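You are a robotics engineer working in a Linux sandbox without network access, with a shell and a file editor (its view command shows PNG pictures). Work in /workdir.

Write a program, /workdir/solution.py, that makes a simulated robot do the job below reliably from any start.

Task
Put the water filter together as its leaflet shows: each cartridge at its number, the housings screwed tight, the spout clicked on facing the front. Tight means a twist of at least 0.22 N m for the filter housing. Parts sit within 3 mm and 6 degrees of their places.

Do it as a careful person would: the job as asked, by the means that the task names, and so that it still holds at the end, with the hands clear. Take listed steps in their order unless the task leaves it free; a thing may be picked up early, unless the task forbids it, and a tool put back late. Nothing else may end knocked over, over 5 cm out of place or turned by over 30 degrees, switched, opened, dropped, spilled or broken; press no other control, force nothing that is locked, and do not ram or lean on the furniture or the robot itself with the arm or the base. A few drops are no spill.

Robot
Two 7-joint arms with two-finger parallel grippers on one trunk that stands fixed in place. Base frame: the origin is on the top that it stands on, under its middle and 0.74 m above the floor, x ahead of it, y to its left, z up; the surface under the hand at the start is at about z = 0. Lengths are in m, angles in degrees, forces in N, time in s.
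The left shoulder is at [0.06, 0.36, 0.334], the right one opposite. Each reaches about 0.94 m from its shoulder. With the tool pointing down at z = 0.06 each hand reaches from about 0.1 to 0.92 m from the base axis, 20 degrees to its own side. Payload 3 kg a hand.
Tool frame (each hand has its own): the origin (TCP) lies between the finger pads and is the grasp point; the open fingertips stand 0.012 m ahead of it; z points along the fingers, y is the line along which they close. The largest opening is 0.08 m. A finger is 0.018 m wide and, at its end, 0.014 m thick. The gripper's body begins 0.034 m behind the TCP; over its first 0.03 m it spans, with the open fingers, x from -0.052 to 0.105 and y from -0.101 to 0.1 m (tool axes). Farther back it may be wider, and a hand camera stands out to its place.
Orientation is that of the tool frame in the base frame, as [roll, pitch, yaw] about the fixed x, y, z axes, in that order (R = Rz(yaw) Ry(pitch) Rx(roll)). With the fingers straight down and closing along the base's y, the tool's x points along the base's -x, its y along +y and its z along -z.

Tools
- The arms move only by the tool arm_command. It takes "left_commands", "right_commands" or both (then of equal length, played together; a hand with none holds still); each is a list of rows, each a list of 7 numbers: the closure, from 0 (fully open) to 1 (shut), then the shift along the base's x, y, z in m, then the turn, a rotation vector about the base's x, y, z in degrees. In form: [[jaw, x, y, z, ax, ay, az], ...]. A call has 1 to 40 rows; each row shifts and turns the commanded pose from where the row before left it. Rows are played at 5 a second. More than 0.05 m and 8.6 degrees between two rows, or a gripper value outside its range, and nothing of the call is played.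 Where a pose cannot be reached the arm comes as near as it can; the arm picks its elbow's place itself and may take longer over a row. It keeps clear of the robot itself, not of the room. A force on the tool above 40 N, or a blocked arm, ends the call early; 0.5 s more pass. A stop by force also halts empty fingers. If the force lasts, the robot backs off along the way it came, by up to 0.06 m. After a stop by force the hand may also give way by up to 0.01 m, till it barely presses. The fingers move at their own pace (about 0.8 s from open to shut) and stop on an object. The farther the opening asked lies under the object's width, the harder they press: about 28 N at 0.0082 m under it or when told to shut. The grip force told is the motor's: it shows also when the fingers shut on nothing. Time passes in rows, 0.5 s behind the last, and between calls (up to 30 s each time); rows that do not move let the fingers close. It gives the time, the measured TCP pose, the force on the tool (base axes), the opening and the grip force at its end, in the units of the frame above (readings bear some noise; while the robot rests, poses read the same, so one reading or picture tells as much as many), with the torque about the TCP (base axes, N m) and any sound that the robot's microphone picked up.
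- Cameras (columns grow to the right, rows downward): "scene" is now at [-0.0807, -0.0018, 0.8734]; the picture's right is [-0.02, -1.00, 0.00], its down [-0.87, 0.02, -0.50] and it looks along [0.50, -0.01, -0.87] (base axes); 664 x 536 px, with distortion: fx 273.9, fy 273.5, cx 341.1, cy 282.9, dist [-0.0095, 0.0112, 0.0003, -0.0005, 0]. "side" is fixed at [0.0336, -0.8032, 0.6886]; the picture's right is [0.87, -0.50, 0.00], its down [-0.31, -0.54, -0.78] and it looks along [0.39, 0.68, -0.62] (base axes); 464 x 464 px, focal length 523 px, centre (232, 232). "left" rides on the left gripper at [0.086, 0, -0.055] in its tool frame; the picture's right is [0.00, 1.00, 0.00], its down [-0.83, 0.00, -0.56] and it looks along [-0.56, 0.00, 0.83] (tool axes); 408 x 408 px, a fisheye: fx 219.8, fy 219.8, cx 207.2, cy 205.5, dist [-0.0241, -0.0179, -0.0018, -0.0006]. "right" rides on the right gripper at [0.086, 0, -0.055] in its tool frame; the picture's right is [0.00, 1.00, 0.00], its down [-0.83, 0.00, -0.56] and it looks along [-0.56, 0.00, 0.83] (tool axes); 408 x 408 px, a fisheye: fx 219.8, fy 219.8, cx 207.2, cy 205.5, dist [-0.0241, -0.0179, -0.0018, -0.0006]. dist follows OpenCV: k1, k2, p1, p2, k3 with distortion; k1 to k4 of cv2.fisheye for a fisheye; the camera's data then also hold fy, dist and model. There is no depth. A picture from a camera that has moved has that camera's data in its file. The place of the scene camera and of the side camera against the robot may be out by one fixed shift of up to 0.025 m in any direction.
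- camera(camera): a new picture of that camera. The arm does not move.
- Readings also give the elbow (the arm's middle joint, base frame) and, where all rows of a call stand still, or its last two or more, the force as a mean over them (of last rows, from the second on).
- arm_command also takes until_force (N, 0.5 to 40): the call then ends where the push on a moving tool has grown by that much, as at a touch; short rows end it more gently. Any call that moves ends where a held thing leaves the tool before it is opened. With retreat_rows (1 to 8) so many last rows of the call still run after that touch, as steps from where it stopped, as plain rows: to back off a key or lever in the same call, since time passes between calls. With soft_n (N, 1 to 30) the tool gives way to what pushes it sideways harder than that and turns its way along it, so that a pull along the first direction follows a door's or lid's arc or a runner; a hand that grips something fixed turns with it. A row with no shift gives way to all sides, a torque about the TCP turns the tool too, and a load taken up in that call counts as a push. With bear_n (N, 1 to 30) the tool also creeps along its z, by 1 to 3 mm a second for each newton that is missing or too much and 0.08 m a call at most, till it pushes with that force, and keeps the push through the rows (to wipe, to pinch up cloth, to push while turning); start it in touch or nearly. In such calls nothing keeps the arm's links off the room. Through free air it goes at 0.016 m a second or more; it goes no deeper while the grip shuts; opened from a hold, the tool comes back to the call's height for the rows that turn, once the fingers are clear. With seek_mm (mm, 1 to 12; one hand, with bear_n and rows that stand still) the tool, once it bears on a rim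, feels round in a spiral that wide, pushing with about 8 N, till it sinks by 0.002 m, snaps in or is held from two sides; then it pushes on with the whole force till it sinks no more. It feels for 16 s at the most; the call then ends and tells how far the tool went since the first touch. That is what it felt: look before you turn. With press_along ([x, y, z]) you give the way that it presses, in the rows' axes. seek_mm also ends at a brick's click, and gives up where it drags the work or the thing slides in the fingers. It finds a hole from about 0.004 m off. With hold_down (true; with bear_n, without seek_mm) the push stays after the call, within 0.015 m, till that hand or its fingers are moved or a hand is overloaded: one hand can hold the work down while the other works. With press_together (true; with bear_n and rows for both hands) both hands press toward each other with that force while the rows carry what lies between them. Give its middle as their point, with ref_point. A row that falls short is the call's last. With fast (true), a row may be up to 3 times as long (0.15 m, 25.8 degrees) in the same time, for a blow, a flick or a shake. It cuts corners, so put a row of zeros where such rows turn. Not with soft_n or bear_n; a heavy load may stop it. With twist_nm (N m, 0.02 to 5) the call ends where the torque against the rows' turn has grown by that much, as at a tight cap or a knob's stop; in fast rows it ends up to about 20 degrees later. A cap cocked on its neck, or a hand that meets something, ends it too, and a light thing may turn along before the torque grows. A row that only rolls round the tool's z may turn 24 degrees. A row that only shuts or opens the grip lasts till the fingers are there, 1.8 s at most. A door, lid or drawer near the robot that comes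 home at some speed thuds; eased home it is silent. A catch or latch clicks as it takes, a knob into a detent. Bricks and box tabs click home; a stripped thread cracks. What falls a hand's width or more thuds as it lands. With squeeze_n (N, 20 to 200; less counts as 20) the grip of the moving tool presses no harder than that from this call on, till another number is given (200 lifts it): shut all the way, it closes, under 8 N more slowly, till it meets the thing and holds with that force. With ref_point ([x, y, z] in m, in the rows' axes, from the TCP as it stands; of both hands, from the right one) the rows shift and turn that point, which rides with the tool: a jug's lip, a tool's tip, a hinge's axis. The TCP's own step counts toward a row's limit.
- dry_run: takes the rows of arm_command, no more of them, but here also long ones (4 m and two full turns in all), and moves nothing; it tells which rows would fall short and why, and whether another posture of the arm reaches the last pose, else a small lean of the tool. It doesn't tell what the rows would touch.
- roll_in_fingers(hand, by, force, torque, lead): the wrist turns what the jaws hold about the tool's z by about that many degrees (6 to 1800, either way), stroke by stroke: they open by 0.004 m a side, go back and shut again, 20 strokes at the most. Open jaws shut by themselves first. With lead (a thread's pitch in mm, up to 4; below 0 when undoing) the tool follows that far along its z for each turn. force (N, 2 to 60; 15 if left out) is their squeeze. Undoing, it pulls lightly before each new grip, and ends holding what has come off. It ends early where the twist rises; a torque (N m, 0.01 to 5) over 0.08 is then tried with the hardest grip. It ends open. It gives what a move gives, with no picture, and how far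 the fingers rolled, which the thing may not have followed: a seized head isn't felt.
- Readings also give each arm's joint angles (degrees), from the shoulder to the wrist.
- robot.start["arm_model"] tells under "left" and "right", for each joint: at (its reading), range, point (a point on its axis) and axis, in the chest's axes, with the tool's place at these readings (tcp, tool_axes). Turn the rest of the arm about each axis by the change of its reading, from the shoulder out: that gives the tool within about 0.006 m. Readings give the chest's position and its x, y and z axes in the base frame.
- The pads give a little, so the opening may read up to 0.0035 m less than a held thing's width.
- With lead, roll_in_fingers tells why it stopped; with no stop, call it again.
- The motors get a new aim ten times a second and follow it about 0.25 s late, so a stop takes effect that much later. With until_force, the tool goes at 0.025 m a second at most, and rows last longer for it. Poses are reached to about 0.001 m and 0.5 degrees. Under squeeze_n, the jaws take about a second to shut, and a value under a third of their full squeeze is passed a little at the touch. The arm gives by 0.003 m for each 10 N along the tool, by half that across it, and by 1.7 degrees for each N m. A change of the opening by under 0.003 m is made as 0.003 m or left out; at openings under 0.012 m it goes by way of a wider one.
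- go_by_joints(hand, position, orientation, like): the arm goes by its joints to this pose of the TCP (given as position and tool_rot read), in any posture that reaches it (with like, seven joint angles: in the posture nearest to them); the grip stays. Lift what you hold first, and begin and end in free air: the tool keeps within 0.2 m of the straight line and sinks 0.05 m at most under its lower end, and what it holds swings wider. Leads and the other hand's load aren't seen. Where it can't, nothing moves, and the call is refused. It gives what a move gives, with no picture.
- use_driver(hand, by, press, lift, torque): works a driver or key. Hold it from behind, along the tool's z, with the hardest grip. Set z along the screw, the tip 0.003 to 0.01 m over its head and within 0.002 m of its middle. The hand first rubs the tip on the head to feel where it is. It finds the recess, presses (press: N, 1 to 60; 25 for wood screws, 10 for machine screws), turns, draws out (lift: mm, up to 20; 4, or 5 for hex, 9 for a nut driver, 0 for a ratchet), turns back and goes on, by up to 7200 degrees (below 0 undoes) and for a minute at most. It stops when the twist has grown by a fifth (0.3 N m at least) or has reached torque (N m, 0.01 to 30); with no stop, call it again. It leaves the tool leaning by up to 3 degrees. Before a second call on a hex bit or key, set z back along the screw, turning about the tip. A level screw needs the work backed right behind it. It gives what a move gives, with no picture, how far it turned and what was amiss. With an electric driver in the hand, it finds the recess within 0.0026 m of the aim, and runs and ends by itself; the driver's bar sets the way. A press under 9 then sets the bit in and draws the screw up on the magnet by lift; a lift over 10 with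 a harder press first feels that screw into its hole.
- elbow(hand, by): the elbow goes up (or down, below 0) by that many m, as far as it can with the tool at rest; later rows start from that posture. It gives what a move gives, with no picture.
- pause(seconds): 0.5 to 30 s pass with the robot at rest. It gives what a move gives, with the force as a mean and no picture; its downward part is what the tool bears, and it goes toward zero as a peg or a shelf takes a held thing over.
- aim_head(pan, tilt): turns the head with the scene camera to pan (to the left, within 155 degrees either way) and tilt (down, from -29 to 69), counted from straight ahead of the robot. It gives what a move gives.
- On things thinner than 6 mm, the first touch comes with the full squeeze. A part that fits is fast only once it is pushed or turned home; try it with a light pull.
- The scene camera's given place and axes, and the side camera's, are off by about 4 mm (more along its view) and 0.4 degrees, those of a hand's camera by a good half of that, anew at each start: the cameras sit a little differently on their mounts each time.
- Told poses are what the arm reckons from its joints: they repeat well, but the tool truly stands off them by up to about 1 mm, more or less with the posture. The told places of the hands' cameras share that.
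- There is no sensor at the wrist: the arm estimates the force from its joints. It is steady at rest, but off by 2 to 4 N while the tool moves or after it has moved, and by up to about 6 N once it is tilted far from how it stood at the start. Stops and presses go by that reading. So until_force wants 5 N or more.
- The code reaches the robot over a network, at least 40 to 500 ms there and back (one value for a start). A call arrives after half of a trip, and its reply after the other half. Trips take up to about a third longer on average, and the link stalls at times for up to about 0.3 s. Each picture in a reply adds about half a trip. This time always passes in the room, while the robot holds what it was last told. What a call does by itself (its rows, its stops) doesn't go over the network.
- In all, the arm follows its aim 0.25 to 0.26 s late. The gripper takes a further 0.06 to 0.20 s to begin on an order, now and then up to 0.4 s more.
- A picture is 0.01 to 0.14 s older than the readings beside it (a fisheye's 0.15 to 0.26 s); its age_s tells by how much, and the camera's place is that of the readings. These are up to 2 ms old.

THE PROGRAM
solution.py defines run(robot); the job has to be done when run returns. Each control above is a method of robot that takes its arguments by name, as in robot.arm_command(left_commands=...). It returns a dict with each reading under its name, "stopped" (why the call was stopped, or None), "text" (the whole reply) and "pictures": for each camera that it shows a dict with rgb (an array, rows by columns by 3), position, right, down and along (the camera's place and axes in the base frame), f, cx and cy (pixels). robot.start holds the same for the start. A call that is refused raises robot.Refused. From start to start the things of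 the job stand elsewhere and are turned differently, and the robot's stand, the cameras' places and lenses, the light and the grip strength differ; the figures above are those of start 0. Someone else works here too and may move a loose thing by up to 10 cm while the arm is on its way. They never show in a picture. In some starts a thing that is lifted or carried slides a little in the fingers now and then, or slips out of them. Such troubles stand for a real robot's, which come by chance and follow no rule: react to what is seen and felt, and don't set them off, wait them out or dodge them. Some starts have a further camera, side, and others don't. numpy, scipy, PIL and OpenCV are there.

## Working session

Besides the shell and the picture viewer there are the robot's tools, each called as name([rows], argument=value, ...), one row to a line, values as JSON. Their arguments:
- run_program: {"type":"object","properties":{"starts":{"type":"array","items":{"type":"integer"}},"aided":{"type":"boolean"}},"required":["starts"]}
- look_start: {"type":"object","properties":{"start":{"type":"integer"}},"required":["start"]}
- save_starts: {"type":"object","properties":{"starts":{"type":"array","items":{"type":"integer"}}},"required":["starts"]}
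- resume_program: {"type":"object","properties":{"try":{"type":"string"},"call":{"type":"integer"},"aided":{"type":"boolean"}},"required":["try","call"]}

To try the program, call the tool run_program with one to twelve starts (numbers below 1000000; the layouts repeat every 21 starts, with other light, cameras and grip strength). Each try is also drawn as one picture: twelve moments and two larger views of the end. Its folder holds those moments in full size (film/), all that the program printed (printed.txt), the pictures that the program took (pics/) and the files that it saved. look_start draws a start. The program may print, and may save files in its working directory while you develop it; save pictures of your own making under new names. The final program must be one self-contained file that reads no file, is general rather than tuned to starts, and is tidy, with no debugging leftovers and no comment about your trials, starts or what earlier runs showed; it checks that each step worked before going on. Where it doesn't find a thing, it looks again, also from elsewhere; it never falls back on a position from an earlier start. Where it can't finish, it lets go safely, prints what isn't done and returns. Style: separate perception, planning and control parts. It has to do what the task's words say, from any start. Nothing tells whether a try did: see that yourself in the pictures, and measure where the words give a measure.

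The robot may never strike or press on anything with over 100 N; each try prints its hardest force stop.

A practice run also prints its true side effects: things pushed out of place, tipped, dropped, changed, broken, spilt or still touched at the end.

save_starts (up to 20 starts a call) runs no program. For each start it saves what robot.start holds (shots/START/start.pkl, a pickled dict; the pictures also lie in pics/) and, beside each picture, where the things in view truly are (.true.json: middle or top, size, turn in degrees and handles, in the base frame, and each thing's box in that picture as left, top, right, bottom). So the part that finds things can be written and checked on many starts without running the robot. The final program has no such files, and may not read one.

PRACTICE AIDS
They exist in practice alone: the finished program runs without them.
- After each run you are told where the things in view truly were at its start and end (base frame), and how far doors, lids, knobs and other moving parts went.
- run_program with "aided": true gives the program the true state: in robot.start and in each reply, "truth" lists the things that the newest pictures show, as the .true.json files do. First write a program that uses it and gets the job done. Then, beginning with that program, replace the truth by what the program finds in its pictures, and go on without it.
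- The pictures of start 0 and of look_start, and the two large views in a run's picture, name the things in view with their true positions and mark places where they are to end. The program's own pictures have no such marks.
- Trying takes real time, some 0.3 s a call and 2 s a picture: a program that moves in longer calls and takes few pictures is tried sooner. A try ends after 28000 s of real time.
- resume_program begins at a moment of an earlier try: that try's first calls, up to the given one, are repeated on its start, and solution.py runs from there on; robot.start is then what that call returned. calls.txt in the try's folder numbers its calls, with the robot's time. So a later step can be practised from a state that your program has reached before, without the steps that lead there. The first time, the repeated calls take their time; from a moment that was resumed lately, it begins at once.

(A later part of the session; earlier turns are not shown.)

```bash
cd /workdir && cat src/d_perception.py
```

```text
# ======================================================================================
# Perception
# ======================================================================================

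LENS_LIMIT, FAR = 1.02, 1.5
WORK_AREA = Block((-0.1, -0.76, -0.01), (0.8, 0.72, 0.01))
TABLE_AROUND_BASE = Block((-0.4, -0.67, -0.01), (0.43, 0.62, 0.01))
# Hue and saturation of each colour in the plane of (red - green, green - blue), and the width in hue.
HUES = {"red": (10, 0.15, 0.33, 22), "orange": (55, 0.36, 0.48, 22), "wood": (42, 0.08, 0.2, 20),
        "green": (140, 0.15, 0.35, 30), "blue": (-130, 0.2, 0.4, 30), "glass": (-130, 0.05, 0.15, 35)}
# The saturations between which a pale colour fades out.
PALE = {"white": (0.25, 0.15), "black": (0.25, 0.15), "steel": (0.25, 0.15), "wood": (0.56, 0.44)}
CELL = 0.004
LEAST_MERIT, SURE_MERIT = 0.15, 0.25
CAMERA_SPREAD = (0.003, 0.003, 0.004, 0.4, 0.4, 0.4)
ON_TABLE = (0.03, 0.03, 1e-5, 1e-3, 1e-3, 30.0)
AT_REST = (0.005, 0.005, 1e-5, 1e-3, 1e-3, 10.0)
BASE_AT_REST = (0.002, 0.002, 1e-5, 1e-3, 1e-3, 0.5)
ON_SEAT = (0.0007, 0.0007, 0.005, 5.0, 5.0, 10.0)
IN_HAND = (0.002, 0.0003, 0.002, 0.3, 2.0, 1.0)
RING_IN_HAND = (0.002, 0.0001, 1e-5, 4.0, 4.0, 0.1)
SLIDES = [np.eye(4), shift(0, 0, 0.005), shift(0.005, 0, 0), shift(-0.005, 0, 0), turn(Y, 8), turn(Y, -8)]
RING_SLIDES = [np.eye(4), shift(0.005, 0, 0), shift(-0.005, 0, 0), turn(Y, 12), turn(Y, -12), turn(X, 12), turn(X, -12)]
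SEARCH_ORDER = [HOUSING, CAP, RING, CARTRIDGES[1], CARTRIDGES[2], CARTRIDGES[0], SPOUT]


def on_table(spots, known):
    """Which spots of the table's plane lie on the table; the first of the known things is the base."""
    x, y, _ = TABLE_AROUND_BASE.middle + (known[0].pose[:3, 3] if known else WORK_AREA.middle)
    return (np.abs(spots[..., 0] - x) < TABLE_AROUND_BASE.half[0]) & (np.abs(spots[..., 1] - y) < TABLE_AROUND_BASE.half[1])


class Camera:
    """A fisheye on a hand. Its error against the told place is a shift and a rotation vector."""

    def __init__(self, picture):
        self.focal, self.centre = np.array([picture["f"], picture["fy"]]), np.array([picture["cx"], picture["cy"]])
        self.bend = np.poly1d([value for k in picture["dist"][3::-1] for value in (k, 0)] + [1, 0])
        self.error = np.zeros(6)
        rows, columns = picture["rgb"].shape[:2]
        offsets = (np.dstack(np.meshgrid(np.arange(columns), np.arange(rows))) - self.centre) / self.focal
        angles = np.linspace(0, 1.35, 100)
        angle = np.interp(length(offsets), self.bend(angles), angles)[..., None]
        self.rays = np.dstack([unit(offsets) * np.sin(angle), np.cos(angle)]).astype(np.float32)
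        self.lit = length(offsets) < LENS_LIMIT

    def project(self, points):
        aside = np.hypot(points[..., 0], points[..., 1]) + 1e-9
        radius = self.bend(np.minimum(np.arctan2(aside, points[..., 2]), 1.35))
        return self.centre + self.focal * points[..., :2] * (radius / aside)[..., None]


class View:
    """A picture, scaled so that the bare table is of value 1, and which of its pixels the robot hides."""

    def __init__(self, picture, camera, robot_balls, things):
        self.camera = camera
        self.told = frame(picture["position"], Rotation.from_matrix(
            np.transpose([picture["right"], picture["down"], picture["along"]])).as_matrix())
        self.range = self.range_up_to(robot_balls) * camera.lit
        self.open = self.range >= FAR
        rays = camera.rays @ self.pose[:3, :3].T
        self.ground = self.pose[:3, 3] + rays * self.pose[2, 3] / np.maximum(-rays[..., 2:], 1e-3)
        self.rgb = self.balanced(picture["rgb"].astype(np.float32) + 2, things)
        self.shares = {}

    @property
    def pose(self):
        return self.told @ shift(self.camera.error[:3]) @ turn(self.camera.error[3:])

    def project(self, points):
        return self.camera.project(carry(inverse(self.pose), points))

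    @staticmethod
    def sample(image, pixels):
        flat = pixels.reshape(-1, pixels.shape[-2], 2).astype(np.float32)
        values = cv2.remap(image.astype(np.float32, copy=False), flat, None, cv2.INTER_LINEAR)
        return values.reshape(pixels.shape[:-1] + image.shape[2:])

    def range_up_to(self, balls):
        """For each pixel, how far the line of sight runs before it meets one of the balls."""
        middles = carry(inverse(self.pose), balls[:, :3])
        ahead = (middles[:, 2] > -balls[:, 3]) & (length(middles) > balls[:, 3] + 0.02)
        middles, radii = middles[ahead].astype(np.float32), balls[ahead, 3].astype(np.float32)
        met = self.camera.rays[::2, ::2] @ unit(middles).T > np.cos(np.arcsin(radii / length(middles)) + 0.02)
        coarse = np.where(met, length(middles) - radii / 2, FAR).min(-1)
        return cv2.resize(coarse, self.camera.lit.shape[::-1], interpolation=cv2.INTER_NEAREST)

    def shows(self, points, others):
        """Which of the points neither the robot nor one of the other things hides."""
        ways = self.pose[:3, 3] - points
        shown = self.sample(self.range, self.project(points)) > length(ways)
        rays = points + unit(ways) * np.minimum(np.linspace(0.005, 0.16, 24)[:, None], length(ways))[..., None]
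        for other in others:
            if shown.any() and length(points - other.middle).min() < 0.2 + other.kind.radius:
                shown[shown] = other.distance(rays[:, shown]).min(0) > 0.0015
        return shown

    def covered(self, things, margin=3):
        mask = np.zeros(self.open.shape, np.uint8)
        for thing in things:
            corners = cv2.convexHull(self.project(carry(thing.pose, thing.kind.skin)).round().astype(np.int32))
            cv2.fillConvexPoly(mask, corners, 1)
            cv2.polylines(mask, [corners], True, 1, 2 * margin)
        return mask > 0

    def balanced(self, rgb, things):
        small = np.s_[1::4, 1::4]
        bare = on_table(self.ground[small], things) & (self.open & ~self.covered(things))[small]
        colours = cv2.blur(rgb, (4, 4))[small]
        table = typical = np.median(colours[bare if bare.sum() > 100 else self.open[small]], axis=0)
        for tolerance in (0.35, 0.25, 0.2):
            ratio = np.log(colours / table)
            plain = (bare & (np.abs(ratio.mean(-1)) < tolerance) & (np.ptp(ratio, axis=-1) < 0.15))[..., None]
            sums = cv2.GaussianBlur(np.dstack([colours * plain, plain]).astype(np.float32), (0, 0), 7)
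            table = (sums[..., :3] + 0.02 * typical) / (sums[..., 3:] + 0.02)
        return rgb / cv2.resize(table.astype(np.float32), rgb.shape[1::-1])

    def share(self, colour):
        """For each pixel, from 0 to 1, how much it looks like that colour."""
        if colour not in self.shares:
            rgb = cv2.GaussianBlur(self.rgb, (0, 0), 0.7)
            red, green, blue = np.moveaxis(rgb / np.maximum(rgb.max(-1, keepdims=True), 0.5), -1, 0)
            saturation, brightness = np.hypot(red - green, green - blue), rgb.mean(-1)
            if colour in HUES:
                hue, faint, full, width = HUES[colour]
                off = (np.degrees(np.arctan2(green - blue, red - green)) - hue + 180) % 360 - 180
                share = ramp(saturation, faint, full) * np.exp(-(off / width) ** 4)
            elif colour == "steel":
                disc = cv2.getStructuringElement(cv2.MORPH_ELLIPSE, (5, 5))
                contrast = ramp(cv2.morphologyEx(np.log(brightness), cv2.MORPH_GRADIENT, disc), 0.12, 0.4)
                sheen = np.maximum(ramp(cv2.blur(red - blue, (3, 3)), 0.02, 0.06), ramp(brightness, 1.15, 1.4))
                share = (contrast + sheen) / 2
            else:
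                share = ramp(brightness, *((1.05, 1.5) if colour == "white" else (0.75, 0.5)))
            self.shares[colour] = share * ramp(saturation, *PALE[colour]) if colour in PALE else share
        return self.shares[colour]

    def evidence(self, colour, known):
        """The share of a colour and a mask of the pixels that known things cannot account for, as two channels."""
        alike = [thing for thing in known if colour in PALE or thing.kind is LEAFLET
                 or thing.kind is not BASE and any(colour == shown for shown, _, _ in thing.kind.colours)]
        usable = self.open & on_table(self.ground, known) if colour in PALE else self.open | (self.share(colour) > 0.5)
        usable &= ~self.covered(alike)
        return np.dstack([self.share(colour) * usable, usable]).astype(np.float32)


def colour_score(thing, views, known):
    """How well the colours at a thing's place bear it out, and how much of it is in sight of the best view."""
    score, weights, sight = 0.0, 1e-6, np.zeros(len(views))
    for colour, points, weight in thing.kind.colours:
        placed = carry(thing.pose, points)
        found = np.array([view.shows(placed, known) @ view.sample(view.evidence(colour, known), view.project(placed))
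                          for view in views]) / len(placed)
        score += weight * found[:, 0].sum()
        weights += max(weight, 0) * found[:, 1].sum()
        sight += max(weight, 0) * found[:, 1]
    return score / weights, sight.max() / thing.kind.weight


def visible_edges(thing, view, others):
    """Points on the edges that a thing shows in a view, with their tangents, outward directions and tones."""
    edges, eye = thing.kind.edges, carry(inverse(thing.pose), view.pose[:3, 3])
    sight, tangents, radii = edges["point"] - eye, edges["tangent"], edges["radius"][:, None]
    square = sight - tangents * np.sum(sight * tangents, axis=1, keepdims=True)
    sine = np.minimum(radii / (length(square)[:, None] + 1e-9), 1)
    outward = unit(np.cross(sight, tangents)) * edges["side"][:, None]
    points = edges["point"] + radii * (outward * np.sqrt(1 - sine ** 2) - unit(square) * sine)
    sight, depths = unit(points - eye), np.geomspace(0.002, 0.11, 12)[:, None, None]
    beside = points + 0.0008 * outward
    free = nearest_surface(thing.kind.solids, beside - sight * depths[3:]).min(0) > -0.0003
    alone = nearest_surface(thing.kind.solids, beside + sight * np.vstack([depths, 0 * depths[:1]])).min(0) > 0
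    shown = free & (alone | ~edges["silhouette"]) & (sine[:, 0] < 0.9)
    points = carry(thing.pose, points)
    if shown.any():
        shown[shown] = view.shows(points[shown], others)
    turned = thing.pose[:3, :3].T
    return points[shown], tangents[shown] @ turned, outward[shown] @ turned, edges["tone"][shown]


def edge_offsets(view, pixels, normals, tones, reach):
    """How far along its normal each edge lies from where it was expected, in pixels, and how clear it is."""
    offsets = np.arange(-round(2 * reach) - 4, round(2 * reach) + 5) / 2
    sideways = normals[:, ::-1] * (1, -1)
    spots = pixels[:, None] + normals[:, None] * offsets[:, None]
    colours = np.mean([view.sample(view.rgb, spots + sideways[:, None] * side) for side in (-1, 0, 1)], axis=0)
    changes = (colours[:, :-2] - colours[:, 2:]) / (0.4 + 0.6 * colours[:, 1:-1].mean(-1, keepdims=True))
    changes = cv2.GaussianBlur(changes, (5, 1), 1.0)
    either_way = np.hypot(changes.mean(-1), 1.5 * (changes[..., 0] - changes[..., 2]))
    falls = np.where(tones.any(1)[:, None], np.einsum("nkc,nc->nk", changes, tones), either_way)
    before, here, after, offsets = falls[:, :-2], falls[:, 1:-1], falls[:, 2:], offsets[2:-2]
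    peaks = np.where((here >= before) & (here > after), np.sqrt(ramp(here, 0.015, 0.3)), 0)
    best = np.arange(len(pixels)), np.argmax(peaks * np.exp(-0.7 * (offsets / reach) ** 2), axis=1)
    between = 0.5 * (before - after)[best] / np.minimum((before - 2 * here + after)[best], -1e-9)
    return offsets[best[1]] + 0.5 * np.clip(between, -1, 1), ramp(peaks[best], 0.1, 0.55)


def fit(thing, views, others, spread, doubt=0.005, pivot=None, camera=None):
    """Moves a thing until its edges match the pictures, and tells the share of them that do.

    `spread` is how freely it may shift along and turn about the pivot's axes, `doubt` how far off it may be at first.
    With `camera`, that camera's error is adjusted as well.
    """
    thing, start, moved, support = Thing(thing.kind, thing.pose), thing.pose, np.zeros(6), 0.0
    pivot = shift(thing.middle) if pivot is None else pivot
    axes, stiffness = pivot[:3, :3], 1 / np.r_[spread, CAMERA_SPREAD] ** 2
    for narrowing in (1, 1, 0.7, 0.5, 0.35, 0.25, 0.15, 0.1):
        rows, misses, weights = [], [], []
        for view in views:
            points, tangents, outward, tones = visible_edges(thing, view, others)
            if not len(points):
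                continue
            pixels, eye = view.project(points), view.pose
            slopes = np.stack([view.project(points + 1e-5 * axis) - pixels for axis in np.eye(3)], -1) / 1e-5
            normals = unit(np.einsum("npx,nx->np", slopes, tangents))[:, ::-1] * (1, -1)
            pulls = np.einsum("np,npx->nx", normals, slopes)
            signs = np.sign(np.sum(pulls * outward, axis=1, keepdims=True))
            normals, pulls = normals * signs, pulls * signs
            reach = np.clip(narrowing * doubt * np.median(length(pulls)), 1.8, 16)
            offsets, clarity = edge_offsets(view, pixels, normals, tones, reach)
            of_thing = [pulls @ axes, np.radians(np.cross(points - carry(pivot, moved[:3]), pulls) @ axes)]
            of_camera = np.c_[-pulls @ eye[:3, :3], -np.radians(np.cross(points - eye[:3, 3], pulls) @ eye[:3, :3])]
            rows.append(np.hstack(of_thing + [of_camera * (view.camera is camera)]))
            misses.append(offsets)
            weights.append(np.c_[clarity, np.full(len(points), reach)])
        if not rows:
            break
        rows, misses, (clarity, reach) = np.vstack(rows), np.concatenate(misses), np.vstack(weights).T
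        so_far, change = np.r_[moved, camera.error if camera else np.zeros(6)], np.zeros(12)
        for scale in (0.8, 0.5, 0.35):
            trust = clarity / (1 + ((misses - rows @ change) / (scale * reach)) ** 2) ** 2
            change = np.linalg.solve(rows.T @ (rows * trust[:, None]) + np.diag(stiffness),
                                     rows.T @ (trust * misses) - stiffness * so_far)
        moved += change[:6]
        thing.pose = pivot @ shift(moved[:3]) @ turn(moved[3:]) @ inverse(pivot) @ start
        if camera:
            camera.error = camera.error + change[6:]
        support = np.sum(clarity * np.exp(-((misses - rows @ change) / 1.2) ** 2)) / max(len(misses), 24)
    return thing, support


class Sweep:
    """Searches a part of the table for things, by the colours that the views show at their would-be places."""

    def __init__(self, views, middle=None, radius=None):
        low, high = WORK_AREA.middle - WORK_AREA.half, WORK_AREA.middle + WORK_AREA.half
        if middle is not None:
            low, high = np.maximum(low, middle - radius - 0.07), np.minimum(high, middle + radius + 0.07)
        self.views, self.pixels = views, {}
        self.spots = np.stack(np.meshgrid(*(np.arange(low[i], high[i], CELL) for i in (0, 1)), [0.0], indexing="ij"), -1)[:, :, 0]
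        self.wanted = np.ones(self.spots.shape[:2], bool) if middle is None else length((self.spots - middle)[..., :2]) < radius

    def layer(self, level, evidence):
        """The evidence of all views together on one level plane."""
        if level not in self.pixels:
            self.pixels[level] = [view.project(self.spots + level * CELL * Z).astype(np.float32) for view in self.views]
        return sum(view.sample(image, pixels) for view, image, pixels in zip(self.views, evidence, self.pixels[level]))

    def scores(self, kind, stances, known):
        """For each stance and spot, how well the colours agree with a thing of that kind there."""
        evidence = {colour: [view.evidence(colour, known) for view in self.views] for colour, _, _ in kind.colours}
        layers, maps, (rows, columns), margin = {}, [], self.wanted.shape, 65
        for stance in stances:
            found, seen = np.zeros((2, rows, columns), np.float32)
            for colour, points, weight in kind.colours:
                for i, j, level in np.round(carry(stance, points) / CELL).astype(int) + (margin, margin, 0):
                    if (colour, level) not in layers:
                        layers[colour, level] = np.pad(np.moveaxis(self.layer(level, evidence[colour]), -1, 0),
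                                                       ((0, 0), (margin, margin), (margin, margin)))
                    window = layers[colour, level][:, i:i + rows, j:j + columns] / len(points)
                    found += weight * window[0]
                    seen += max(weight, 0) * window[1]
            maps.append(found / np.maximum(seen, 0.7 * kind.weight * np.sqrt(len(self.views))))
        return np.array(maps)

    def guesses(self, kind, stances, known, count):
        """The likeliest poses of a thing of that kind, no two of them alike."""
        scores = self.scores(kind, stances, known) * (self.wanted & on_table(self.spots, known))
        for index in np.argsort(-scores.max(0), axis=None)[:400]:
            i, j = np.unravel_index(index, self.wanted.shape)
            best = np.argmax(scores[:, i, j])
            if scores[best, i, j] > 0.15:
                guess = Thing(kind, shift(self.spots[i, j]) @ stances[best])
                scores[:, max(i - 3, 0):i + 4, max(j - 3, 0):j + 4] = 0
                if is_possible(guess, known):
                    yield guess
                    count -= 1
            if not count:
                return

    def find(self, kind, known, expected=None):
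        """The thing of that kind that the views bear out best, or None. An expected one is given some preference."""
        count = 4 if kind.colours[0][0] in PALE else 2
        guesses = [guess for stances in stances_of(kind) for guess in self.guesses(kind, stances, known, count)]
        guesses += [twin for guess in guesses for twin in reversed_twins(guess)]
        found = [judged(guess, self.views, known, ON_TABLE, 0.008) for guess in guesses]
        if best_of(found):
            found += [judged(guess, self.views, known, ON_TABLE, 0.004) for guess in nudged(best_of(found))]
        if expected:
            merit, thing = judged(expected, self.views, known, ON_TABLE, 0.004)
            found.append((1.5 * merit, thing))
        return best_of(found)


def stances_of(kind):
    """Groups of poses, with the middle over the origin, in which a thing may rest."""
    def spun(pose, yaws):
        return [turn(Z, yaw) @ pose for yaw in yaws]

    if kind is RING:
        return [[shift(0, 0, floor)] for floor in (REST_TOP, 0, DECK)]
    if kind is CAP:
        return [[np.eye(4)], [shift(0, 0, DECK)]]
    if kind in (BASE, LEAFLET):
        return [spun(np.eye(4), range(-30, 31, 3))]
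    if kind is REST:
        return [spun(np.eye(4), range(-90, 90, 4))]
    if kind is SPOUT:
        return [spun(pose, range(0, 360, 12)) for pose in [np.eye(4)] + LYING_SPOUTS]
    return [[np.eye(4)], spun(shift(0, 0, kind.radius) @ turn(Y, 90) @ shift(-kind.middle), range(0, 360, 12))]


def reversed_twins(thing):
    """A lying housing looks much the same from either end."""
    if thing.kind is HOUSING and thing.lean > 45:
        return [Thing(HOUSING, shift(thing.middle) @ turn(Z, 180) @ shift(-thing.middle) @ thing.pose)]
    return []


def nudged(thing):
    """Other starts for a fit, which may otherwise hang on a highlight or a shadow."""
    return [Thing(thing.kind, shift(0.005 * spoke) @ thing.pose) for spoke in ring_of(4)]


def is_possible(thing, known):
    """Whether a thing would be clear of the known ones, with something to rest on."""
    points = carry(thing.pose, thing.kind.colours[0][1])
    if thing.kind is not LEAFLET and nearest_surface(known + POST, points).min() < -0.003:
        return False
    floor = carry(thing.pose, thing.kind.skin)[:, 2].min()
    return floor < 0.01 or any(other.distance(thing.middle[None] * (1, 1, 0) + floor * Z)[0] < 0.008
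                               for other in known if other.kind in (BASE, REST))


def judged(guess, views, known, spread, doubt, pivot=None):
    """The merit of a guess once it is fitted, from 0 to 1, and the fitted thing.

    Colour helps to search the table for a grey thing but says little from close by; there its edges count twice.
    """
    thing, support = fit(guess, views, known, spread, doubt, pivot)
    if spread is not ON_TABLE and thing.kind.colours[0][0] in PALE:
        return support ** 2, thing
    score, sight = colour_score(thing, views, known)
    return max(score, 0) * support * ramp(sight, 0.1, 0.4), thing


def best_of(judgements, least=LEAST_MERIT):
    merit, thing = max(judgements, key=lambda pair: pair[0], default=(0.0, None))
    return thing if merit > least else None


def find_in_hand(load, tool, view, known):
    """A held part's pose in the tool's frame, as the hand's own camera shows it, or None."""
    if load.kind is RING:
        slides, spread, pivot = RING_SLIDES, RING_IN_HAND, tool @ shift(load.middle * (1, 0, 1))
    else:
        slides, spread, pivot = SLIDES, IN_HAND, tool
    found = [judged(Thing(load.kind, pivot @ slide @ inverse(pivot) @ tool @ load.pose), [view], known, spread, 0.003, pivot)
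             for slide in slides]
    thing = best_of(found + [(1.2 * found[0][0], found[0][1])])
    return thing and Thing(load.kind, inverse(tool) @ thing.pose)


class Scene:
    """What stands on the table, as far as the pictures have shown it."""

    def __init__(self):
        self.base, self.fixtures, self.loose, self.filled = None, [], [], []

    def place_of(self, seat):
        return self.base.pose @ seat.pose

    def mounted(self, but=None):
        return [Thing(seat.kind, self.place_of(seat)) for seat in self.filled if seat is not but]

    def things(self, but=None):
        if not self.base:
            return []
        return [thing for thing in [self.base] + self.fixtures + self.loose if thing is not but] + self.mounted(but)

    def find_fixtures(self, views):
        sweep = Sweep(views)
        base = sweep.find(BASE, [], self.base)
        leaflet = base and sweep.find(LEAFLET, [base])
        if not leaflet:
            raise Setback("the base and its leaflet were not seen")
        self.base, self.fixtures = base, [leaflet]

    def calibrate(self, camera, views):
        """Finds how a camera sits on its hand, from views of the base from several sides."""
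        for doubt in (0.008, 0.003):
            self.base, _ = fit(self.base, views, self.mounted(), ON_TABLE, doubt, camera=camera)

    def find_parts(self, views, held):
        """Looks for all parts that are neither mounted nor held; the colourful ones first, since they are the surest."""
        self.find_fixtures(views)
        sweep, self.loose = Sweep(views), []
        self.fixtures += filter(None, [sweep.find(REST, self.things())])
        wanted = [seat.kind for seat in SEATS if seat not in self.filled]
        for kind in held:
            wanted.remove(kind)
        for kind in sorted(wanted, key=SEARCH_ORDER.index):
            self.loose += filter(None, [sweep.find(kind, self.things())])

    def track(self, part, view):
        """Brings a loose part's pose up to date, and forgets the part if it is nowhere near."""
        others = self.things(but=part)
        found = (best_of([judged(guess, [view], others, AT_REST, 0.004) for guess in [part] + nudged(part)], SURE_MERIT)
                 or Sweep([view], part.middle, 0.13).find(part.kind, others, part))
        if not found:
            self.loose.remove(part)
            raise Setback(f"the {part.kind.name} is no longer where it was")
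        part.pose = found.pose

    def track_neighbours(self, middle, view, held=()):
        """Follows the loose parts around a place if they have plainly left their spots."""
        for part in self.loose:
            others = self.things(but=part) + list(held)
            if length(part.middle - middle) < 0.25:
                score, sight = colour_score(part, [view], others)
                if sight > 0.6 and score < 0.15:
                    found = Sweep([view], part.middle, 0.13).find(part.kind, others, part)
                    part.pose = found.pose if found else part.pose

    def track_base(self, view, held=()):
        base, support = fit(self.base, [view], self.things(but=self.base) + list(held), BASE_AT_REST, 0.003)
        if support < 0.35:
            raise Setback("the base is not where it was")
        self.base = base

    def inspect(self, seat, view):
        """The part on a seat, with its pose in the seat's frame, or None if there is none."""
        place = self.place_of(seat)
        guesses = [Thing(seat.kind, place @ stance) for stance in stances_on(seat)]
        thing = best_of([judged(guess, [view], self.things(but=seat), ON_SEAT, 0.003) for guess in guesses])
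        return thing and Thing(seat.kind, inverse(place) @ thing.pose)


def stances_on(seat):
    """Poses, in a seat's frame, in which a part may have come to rest on it."""
    if seat.kind is RING:
        cocked = shift(0, 0, 0.0095) @ turn(Y, 20) @ shift(-RING.middle)
        return [np.eye(4), shift(0, 0, NECK_TOP - DECK)] + [turn(Z, yaw) @ cocked for yaw in range(0, 360, 45)]
    return [shift(0, 0, height) @ turn(Z, yaw) for height in (0, 0.006, 0.012) for yaw in (0, 8, -8)]
```

```bash
cd /workdir && cat src/e_planning.py
```

```text
# ======================================================================================
# Planning
# ======================================================================================

CLUTTER_TOP = 0.115
WALLS = 0.78
LIFT = 0.15
CARRYING_HEIGHT = 0.17
PAD_TIP, PAD_HALF_WIDTH = 0.012, 0.009
STEEPEST = -0.4
CAUTIONS = (1.0, 0.7, 0.45)
SPINS = [turn(Z, yaw) for yaw in range(0, 360, 15)]
JOINT_WEIGHTS = np.array([1.0, 1.0, 1.0, 1.0, 0.8, 0.6, 0.35])
READY = np.array([10.0, -20.0, 0.0, 125.0, 0.0, 75.0, -45.0])


def grip_width(kind):
    return {RING: 2 * RING_WALL, SPOUT: 0.022}.get(kind, 2 * kind.radius)


def grip_opening(kind):
    return grip_width(kind) + 2 * {RING: 0.0045, SPOUT: 0.008}.get(kind, 0.009)


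class Grip:
    """A way to hold a part: the tool's pose in the part's frame, and a cost."""

    def __init__(self, kind, tool, cost=0.0):
        self.kind, self.tool, self.cost = kind, tool, cost
        self.hand_balls = np.vstack([HAND_BALLS, finger_balls(grip_opening(kind))])
        self.load_balls = load_balls(Thing(kind, inverse(tool)))

    @property
    def is_clear(self):
        """Whether the open hand gets into this grip without touching the part."""
        way = self.hand_balls[:, :3] - np.linspace(0, 0.06, 9)[:, None, None] * Z
        return (nearest_surface(self.kind.solids, carry(self.tool, way)) - self.hand_balls[:, 3]).min() > 0.002


def grip_across(kind, height, yaw, tilt, depth=0.003, cost=0.0):
    """The pads meet the part's axis at that height, `depth` ahead of the TCP."""
    return Grip(kind, shift(0, 0, height) @ pointing_down(yaw, tilt) @ shift(0, 0, -depth), cost)


def pad_drop(tilt, depth):
    """How far the lowest corner of a tilted pad lies under the point of contact."""
    return (PAD_TIP - depth) * np.cos(np.radians(tilt)) + PAD_HALF_WIDTH * abs(np.sin(np.radians(tilt)))


@functools.cache
def upright_grips(kind):
    """Grips on a standing part; those of a round part may be spun about its axis."""
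    tilts = (0, 15, -15, 28, -28, 38, -38, 48, -48)
    if kind is RING:
        depth = PAD_TIP - RING_WALL + 0.0005
        return [Grip(RING, shift(0, side * RING_RADIUS, 0.0005 + pad_drop(tilt, depth)) @ pointing_down(0, tilt)
                     @ shift(np.sign(tilt) * 0.005, 0, -depth), 12 * abs(tilt))
                for tilt in (0, 12, -12, 24, -24, 36, -36) for side in (1, -1)]
    if kind is CAP:
        return [grip_across(CAP, 0.0025 + pad_drop(tilt, 0.0065), 0, tilt, 0.0065, 4 * abs(tilt)) for tilt in tilts]
    if kind is SPOUT:
        grips = [grip_across(SPOUT, height, yaw, tilt, 0.005, 2 * abs(tilt) + 2 * abs(yaw % 180 - 90))
                 for height, tilt in ((0.047, 0), (0.047, 25), (0.047, -25), (0.047, 40), (0.047, -40), (0.03, 45),
                                      (0.03, -45)) for yaw in range(0, 360, 15)]
        return [grip for grip in grips if grip.is_clear]
    return [grip_across(kind, kind.height - 0.016, 0, tilt, cost=4 * abs(tilt)) for tilt in tilts]


def lying_grips(part):
    """Grips with a level closing line on a part that lies on its side, which still serve once it is stood up."""
    kind, upward = part.kind, heading(part.pose[2, :2])
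    height, depth = (0.03, 0.0065) if kind is SPOUT else (kind.height - 0.018, 0.003)
    return [grip_across(kind, height, upward + yaw, side * tilt, depth, 3 * abs(tilt - 45))
            for tilt in (45, 35, 28, 55, 62) for yaw, side in ((0, 1), (180, -1))]


def grips_on(part):
    return upright_grips(part.kind) if part.lean < 45 else lying_grips(part)


def load_balls(load):
    """Balls that cover a held part, in the frame in which its pose is given."""
    kind = load.kind
    if kind is RING:
        balls = np.c_[ring_of(10) * RING_RADIUS + RING_WALL * Z, np.full(10, 0.004)]
    else:
        radius = min(0.45 * kind.radius, kind.height / 2)
        levels = np.linspace(radius, kind.height - radius, int(kind.height / 0.02) + 1)
        balls = np.vstack([np.c_[ring_of(6) * (kind.radius - radius) + z * Z, np.full(6, radius)] for z in levels])
    if kind is SPOUT:
        balls = np.vstack([balls, np.c_[SPOUT_TUBE, np.full(len(SPOUT_TUBE), 0.005)]])
    return np.c_[carry(load.pose, balls[:, :3]), balls[:, 3]]


class Reach:
    """A tool pose at work with the straight ways in and out, and once planned the arm and its posture to start from."""

    def __init__(self, tool, way_in, way_out, hand_balls, cost=0.0, grip=None, part=None, target=None):
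        self.tool, self.way_in, self.way_out, self.hand_balls, self.cost = tool, way_in, way_out, hand_balls, cost
        self.grip, self.part, self.target = grip, part, target
        self.hand = self.joints = None


def back_way(tool, rise):
    """The way back along the fingers that rises by so much."""
    return tool[:3, 2] * rise / tool[2, 2]


def spun(pose, kind):
    return [pose @ spin for spin in SPINS] if kind.symmetric else [pose]


def pick_reaches(part, grips):
    poses = spun(part.pose, part.kind) if part.lean < 45 else [part.pose]
    tools = [(grip, pose @ grip.tool) for grip, pose in itertools.product(grips, poses)]
    return [Reach(tool, back_way(tool, LIFT), back_way(tool, LIFT), grip.hand_balls, grip.cost, grip, part)
            for grip, tool in tools if tool[2, 2] < STEEPEST]


def place_reaches(grip, targets):
    """Ways to set the held part straight down at one of the target poses."""
    tools = [(target, target @ grip.tool) for target in targets]
    return [Reach(tool, (CARRYING_HEIGHT - target[2, 3]) * Z, back_way(tool, max(0.07, LIFT + PAD_TIP - tool[2, 3])),
                  grip.hand_balls, grip=grip, target=target) for target, tool in tools if tool[2, 2] < STEEPEST]


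def bare_reaches(tools, opening, rise):
    """Ways for the empty hand straight down to one of the tool poses."""
    return [Reach(tool, rise * Z, rise * Z, np.vstack([HAND_BALLS, finger_balls(opening)]), cost) for tool, cost in tools]


def lookout(hand, side, turn_count=0):
    """A tool pose high above the table from which the hand's camera sees much of it; each turn has other ones."""
    x, yaw, tilt = ((0.46, 0, 22), (0.36, 25, 5), (0.52, -20, 30), (0.4, 0, 10))[turn_count % 4]
    sign = 1 if hand == "left" else -1
    return shift(x, sign * side, 0.36) @ pointing_down(sign * yaw, tilt)


def base_lookouts(base, arm):
    """Tool poses close above the base from which the camera sees it from three sides."""
    ahead = heading(base.middle - arm.shoulder)
    return [base.pose @ shift(*at, 0.18) @ pointing_down(ahead + yaw) for at, yaw in zip(NECKS, (45, -25, -95))]


def effort(start, end):
    return length((end - start) * JOINT_WEIGHTS)


class Workspace:
    """What one arm has to keep clear of while the other stands still, and the ways through it."""

    def __init__(self, hand, arms, postures, things, caution=1.0):
        other = HANDS[hand == "left"]
        self.hand, self.arm, self.now, self.things, self.caution = hand, arms[hand], postures[hand], things, caution
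        self.pedestals = [self.arm.pedestal, arms[other].pedestal]
        middles, self.other_radii = arms[other].placed_balls(postures[other], COARSE_HAND)
        self.other_middles = middles[0]
        self.random = np.random.default_rng(0)

    def room_gap(self, middles, radii):
        """The least distance from the things for each set of balls."""
        gaps = np.full(middles.shape[:2], 0.06)
        low = middles[..., 2] - radii < 0.33
        if low.any() and self.things:
            distances = np.min([thing.distance(middles[low]) for thing in self.things], axis=0)
            gaps[low] = distances - np.broadcast_to(radii, low.shape)[low]
        return gaps.min(1)

    def robot_slack(self, middles, radii):
        """By how much each posture keeps the distances that the robot wants from itself."""
        def between(first, second, second_radii):
            squares = length(first)[..., None] ** 2 + length(second)[..., None, :] ** 2 \
                - 2 * first @ np.swapaxes(second, -1, -2)
            return (np.sqrt(np.maximum(squares, 0)) - second_radii).min(-1)

        links = len(self.arm.balls)
        outer, hand = slice(21, None), slice(links, None)
        slack = [nearest_surface(self.pedestals, middles[:, 10:]) - radii[10:] - 0.043 * self.caution,
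                 nearest_surface(POST, middles[:, 10:]) - radii[10:] - 0.015,
                 between(middles[:, 10:], self.other_middles, self.other_radii) - radii[10:] - 0.085 * self.caution,
                 between(middles[:, outer], middles[:, :10], radii[:10]) - radii[outer] - 0.005,
                 between(middles[:, hand], middles[:, :21], radii[:21]) - radii[hand] - 0.025 * self.caution,
                 middles[:, 5:25, 2] - radii[5:25] - 0.06,
                 WALLS - np.abs(middles[:, 10:, :2]).max(-1) - radii[10:]]
        return np.concatenate(slack, axis=1).min(1)

    def travel_slack(self, joints, tool_balls):
        middles, radii = self.arm.placed_balls(joints, np.vstack([COARSE_HAND, tool_balls]))
        height = (middles[:, 5:, 2] - radii[5:]).min(1) - CLUTTER_TOP
        return np.c_[self.robot_slack(middles, radii), self.room_gap(middles, radii) - 0.02, height]

    def straight(self, start, goal, tool_balls, least):
        joints = np.linspace(start, goal, int(np.abs(goal - start).max() / 2) + 2)
        return all((self.travel_slack(part, tool_balls) >= least).all() for part in (joints[::5], joints))

    def route(self, goal, tool_balls):
        """Postures to pass through, by straight moves of the joints, from the present one to the goal."""
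        least = np.minimum(0, self.travel_slack([self.now, goal], tool_balls).min(0) - 0.003)

        def leg(start, end):
            if self.straight(start, end, tool_balls, least):
                return [end]
            spread = np.linspace(4, 35, 150)[:, None] / JOINT_WEIGHTS * self.random.normal(size=(150, 7))
            vias = start + self.random.uniform(0.15, 0.85, (150, 1)) * (end - start) + spread
            vias = np.clip(vias, self.arm.low + 8, self.arm.high - 8)
            vias = vias[(self.travel_slack(vias, tool_balls) > (0.005, 0.005, 0.04)).all(1)]
            for via in sorted(vias, key=lambda via: effort(start, via) + effort(via, end))[:25]:
                if self.straight(start, via, tool_balls, least) and self.straight(via, end, tool_balls, least):
                    return [via, end]
            return None

        direct = leg(self.now, goal)
        if direct:
            return direct
        for middle in (READY, (READY + goal) / 2, (READY + self.now) / 2):
            first, second = leg(self.now, middle), leg(middle, goal)
            if first and second:
                return first + second
        return None

    def hand_gaps(self, reaches):
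        """The least distance from everything, on the way out of each reach, of the open hand and of what it picks up."""
        def gaps_along(shares, balls_of):
            middles = np.concatenate([carry(reach.tool, balls_of(reach)[:, :3]) + np.outer(shares, reach.way_out)[:, None]
                                      for reach in reaches])
            return self.room_gap(middles, balls_of(reaches[0])[:, 3]).reshape(len(reaches), -1).min(1)

        gaps = gaps_along((0, 0.08, 0.16, 0.3, 0.5, 0.75, 1), lambda reach: reach.hand_balls)
        if reaches[0].part:
            gaps = np.minimum(gaps, gaps_along(np.linspace(0.1, 0.8, 6), lambda reach: reach.grip.load_balls) + 0.002)
        heights = [(carry(reach.tool, HAND_BALLS[:, :3])[:, 2] - HAND_BALLS[:, 3]).min() for reach in reaches]
        return np.minimum(gaps, np.array(heights) - 0.003)

    def follow(self, joints, tools, ways, balls):
        """Postures at the ends of straight ways from the tool poses, and the least slack on each."""
        slack, links = np.full(len(joints), np.inf), len(self.arm.balls)
        for share in (0, 0.2, 0.45, 0.7, 1):
            goals = tools.copy()
            goals[:, :3, 3] += share * ways
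            joints, reached = self.arm.solve(goals, joints, rounds=8, margin=-9)
            middles, radii = self.arm.placed_balls(joints, balls)
            limits = np.minimum(joints - self.arm.low, self.arm.high - joints).min(1)
            slack = np.min([slack, self.robot_slack(middles, radii), (limits - 3) * 0.003, np.where(reached, 1, -1),
                            self.room_gap(middles[:, :links], radii[:links]) - 0.015], axis=0)
        return joints, slack

    def workable(self, reaches, guesses=5, wanted=8):
        """The cheapest of the reaches that the arm can make, each with its posture, best first."""
        gaps = self.hand_gaps(reaches) if reaches else np.zeros(0)
        clear = np.flatnonzero(gaps >= 0.002)
        if not len(clear):
            return []
        index = np.repeat(clear, guesses + 2)
        starts = self.random.uniform(self.arm.low, self.arm.high, (len(clear), guesses + 2, 7))
        starts[:, :, 1:4] = (0, 0, 130) + 0.6 * (starts[:, :, 1:4] - (0, 0, 90))
        starts[:, 0], starts[:, 1, :6] = self.now, READY[:6]
        tools, ways_in, ways_out, costs = (np.array([getattr(reaches[i], name) for i in index])
                                           for name in ("tool", "way_in", "way_out", "cost"))
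        halfway = tools.copy()
        halfway[:, :3, 3] += ways_in / 2
        joints, reached = self.arm.solve(halfway, starts.reshape(-1, 7))
        costs = costs + 0.5 * effort(self.now, joints) + effort(READY, joints) + 12000 * np.maximum(0, 0.014 - gaps[index])
        order = [k for k in np.argsort(costs) if reached[k]]
        balls, options = np.vstack([COARSE_HAND, reaches[0].hand_balls[len(HAND_BALLS)::2]]), []
        while order and len(options) < wanted:
            batch, order = order[:5 * wanted + 10], order[5 * wanted + 10:]
            entry, slack_in = self.follow(joints[batch], tools[batch], ways_in[batch], balls)
            _, slack_out = self.follow(joints[batch], tools[batch], ways_out[batch], balls)
            for k, slack, posture in zip(batch, np.minimum(slack_in, slack_out), entry):
                if slack > 0:
                    option = copy.copy(reaches[index[k]])
                    option.hand, option.joints = self.hand, posture
                    option.cost = costs[k] + 3000 * max(0, 0.02 - slack)
                    options.append(option)
        return sorted(options, key=lambda option: option.cost)

    def free_roll(self, reach):
        """How far the last joint alone can turn the tool clockwise at the end of a reach, less a reserve."""
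        joints = self.arm.solve(reach.tool, reach.joints)[0] - np.outer(np.arange(0, 320, 10), np.eye(7)[6])
        slack = self.robot_slack(*self.arm.placed_balls(joints, COARSE_HAND))
        return 10 * np.argmin(np.r_[(slack > 0) & (joints[:, 6] > self.arm.low[6] + 5), False]) - 45


def fits(kind, seat):
    return seat is not None and seat.kind is kind


def cheapest(reaches):
    return min(filter(None, reaches), key=lambda reach: reach.cost, default=None)


class Planner:
    """Chooses the part, the arm, the grip and the posture for each move. The arm that is not in use is parked."""

    def __init__(self, scene, hands):
        self.scene, self.hands, self.failed, self.seatings = scene, hands, [], {}
        self.arms = {name: hand.arm for name, hand in hands.items()}
        self.parking = {name: arm.solve(lookout(name, 0.42), READY)[0][0] for name, arm in self.arms.items()}

    def workspace(self, hand, caution, ignored=()):
        things = [thing for thing in self.scene.things() if thing not in ignored]
        return Workspace(hand, self.arms, {**self.parking, hand: self.hands[hand].joints}, things, caution)

    def route(self, hand, goal):
        postures = {name: each.joints for name, each in self.hands.items()}
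        load = self.hands[hand].load
        balls = np.vstack([finger_balls(self.hands[hand].gap)] + ([load_balls(load)] if load else []))
        for caution in CAUTIONS:
            route = Workspace(hand, self.arms, postures, self.scene.things(), caution).route(goal, balls)
            if route:
                return route
        raise Setback(f"there is no clear way for the {hand} arm")

    def best(self, hand, reaches, caution, ignored=()):
        """The cheapest of the reaches that can be made; those like one that has failed cost more."""
        for reach, failed in itertools.product(reaches, self.failed):
            if failed.hand == hand and length(reach.tool[:3, 3] - failed.tool[:3, 3]) < 0.02:
                reach.cost += 300 * ramp(length(step_between(reach.tool, failed.tool)[3:]), 60, 10)
        return cheapest(self.workspace(hand, caution, ignored).workable(reaches))

    def best_at_any_caution(self, hands, reaches_for, ignored=()):
        for caution in CAUTIONS:
            reach = cheapest(self.best(hand, reaches_for(), caution, ignored) for hand in hands)
            if reach:
                return reach
        return None

    def out_of_the_way(self, part):
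        """A part and its support do not count as obstacles to picking it up."""
        return [part] + [thing for thing in self.scene.fixtures if thing.kind is REST and part.kind is RING]

    def is_clear(self, reach):
        ignored = self.out_of_the_way(reach.part) if reach.part else ()
        return self.workspace(reach.hand, 1.0, ignored).hand_gaps([reach])[0] > 0

    def seat_targets(self, seat):
        return spun(shift(0, 0, seat.entry + 0.004 if seat.kind is RING else 0) @ self.scene.place_of(seat), seat.kind)

    def seating(self, hand, grip, seat, caution):
        key = hand, grip.tool.tobytes(), caution
        if key not in self.seatings:
            self.seatings[key] = self.best(hand, place_reaches(grip, self.seat_targets(seat)), caution)
        return self.seatings[key]

    def direct_pick(self, part, seat, caution, ignored=()):
        """The best way to pick a part up in a grip in which it can be seated."""
        picks = []
        for hand in HANDS:
            grips = [copy.copy(grip) for grip in grips_on(part) if self.seating(hand, grip, seat, caution)]
            for grip in grips:
                grip.cost += self.seating(hand, grip, seat, caution).cost
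            picks.append(self.best(hand, pick_reaches(part, grips), caution, self.out_of_the_way(part) + list(ignored)))
        return cheapest(picks)

    def free_spots(self, ignored):
        """Roomy places on the table near the base, best first."""
        spots = grid(np.arange(0.16, 0.6, 0.02), np.arange(-0.5, 0.51, 0.02), 0.01)
        solids = [thing for thing in self.scene.things() if thing not in ignored] + POST
        room = np.minimum(nearest_surface(solids, spots),
                          nearest_surface([arm.pedestal for arm in self.arms.values()], spots) - 0.08)
        costs, chosen = 0.15 * length(spots - self.scene.base.middle) - np.minimum(room, 0.12), []
        for index in np.argsort(costs):
            if len(chosen) < 6 and room[index] > 0.07 and all(length(spots[index] - spot) > 0.08 for spot in chosen):
                chosen.append(spots[index] * (1, 1, 0))
        return chosen

    def staging(self, hand, grip, seat, caution, part=None):
        """A way to stand a part up on a free spot from where, if it is the one for the seat, it can be seated."""
        for spot in self.free_spots([]):
            reaches = place_reaches(grip, [shift(spot) @ spin for spin in SPINS])
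            for _ in range(1 if grip.kind.symmetric else 4):
                reach = self.best(hand, reaches, caution, [part])
                if not reach:
                    break
                if not fits(grip.kind, seat) or self.direct_pick(Thing(grip.kind, reach.target), seat, caution, [part]):
                    return reach
                reaches = [other for other in reaches if other.target[:3, 0] @ reach.target[:3, 0] < 0.8]
        return None

    def staged_pick(self, part, seat, caution):
        """The best way to pick a part up in a grip in which it can be stood up elsewhere."""
        grips = {hand: list(grips_on(part)) for hand in HANDS}
        for _ in range(12):
            pick = cheapest(self.best(hand, pick_reaches(part, grips[hand]), caution, self.out_of_the_way(part))
                            for hand in HANDS)
            if not pick or self.staging(pick.hand, pick.grip, seat, caution, part):
                return pick
            grips[pick.hand].remove(pick.grip)
        return None

    def clearing_pick(self, part, seat, caution):
        """The best way to pick up a neighbour that keeps the hands from a part, or else one that stands close to it."""
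        neighbours = sorted((other for other in self.scene.loose if other is not part),
                            key=lambda other: length(other.middle - part.middle))[:3]

        def frees(other):
            reaches, ignored = pick_reaches(part, grips_on(part)), self.out_of_the_way(part) + [other]
            return any(self.workspace(hand, caution, ignored).workable(reaches) for hand in HANDS)

        close = [other for other in neighbours if length(other.middle - part.middle) < 0.11]
        picks = (self.staged_pick(other, seat, caution) for other in [*filter(frees, neighbours), *close])
        return next(filter(None, picks), None)

    def next_pick(self, seat):
        """The best way to get a part for a seat; one that sits badly on that seat has to be the one."""
        parts, self.seatings = [part for part in self.scene.loose if part.kind is seat.kind], {}
        parts = [part for part in parts if length((part.middle - self.scene.place_of(seat)[:3, 3])[:2]) < 0.03] or parts
        for plan, caution in itertools.product((self.direct_pick, self.staged_pick, self.clearing_pick), CAUTIONS):
            pick = cheapest(plan(part, seat, caution) for part in parts)
            if pick:
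                return pick
        raise Setback(f"no {seat.kind.name} is within reach")

    def next_place(self, hand, seat):
        """The way to seat what a hand holds, with True, or else to stand it up on the table, with False."""
        load, self.seatings = self.hands[hand].load, {}
        grip = Grip(load.kind, inverse(load.pose))
        for seated, caution in itertools.product((True, False) if fits(load.kind, seat) else (False,), CAUTIONS):
            reach = (self.seating if seated else self.staging)(hand, grip, seat, caution)
            if reach:
                return reach, seated
        raise Setback(f"there is no place for the {load.kind.name}")

    def screwing(self, point, opening):
        """An upright reach for a point, from which the wrist has the longest clockwise stroke, and that stroke."""
        tools = [(shift(point) @ spin @ pointing_down(0), 0) for spin in SPINS[::2]]
        for caution in CAUTIONS:
            found = []
            for hand in HANDS:
                space = self.workspace(hand, caution)
                for reach in space.workable(bare_reaches(tools, opening, 0.09), wanted=30):
                    stroke = space.free_roll(reach)
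                    reach.cost += 300 * sum(failed.hand == hand for failed in self.failed[-2:])
                    found += [(reach.cost + 1e5 / stroke, reach, stroke)] if stroke > 50 else []
            if found:
                return min(found, key=lambda option: option[0])[1:]
        raise Setback("no hand can turn the housing")
```

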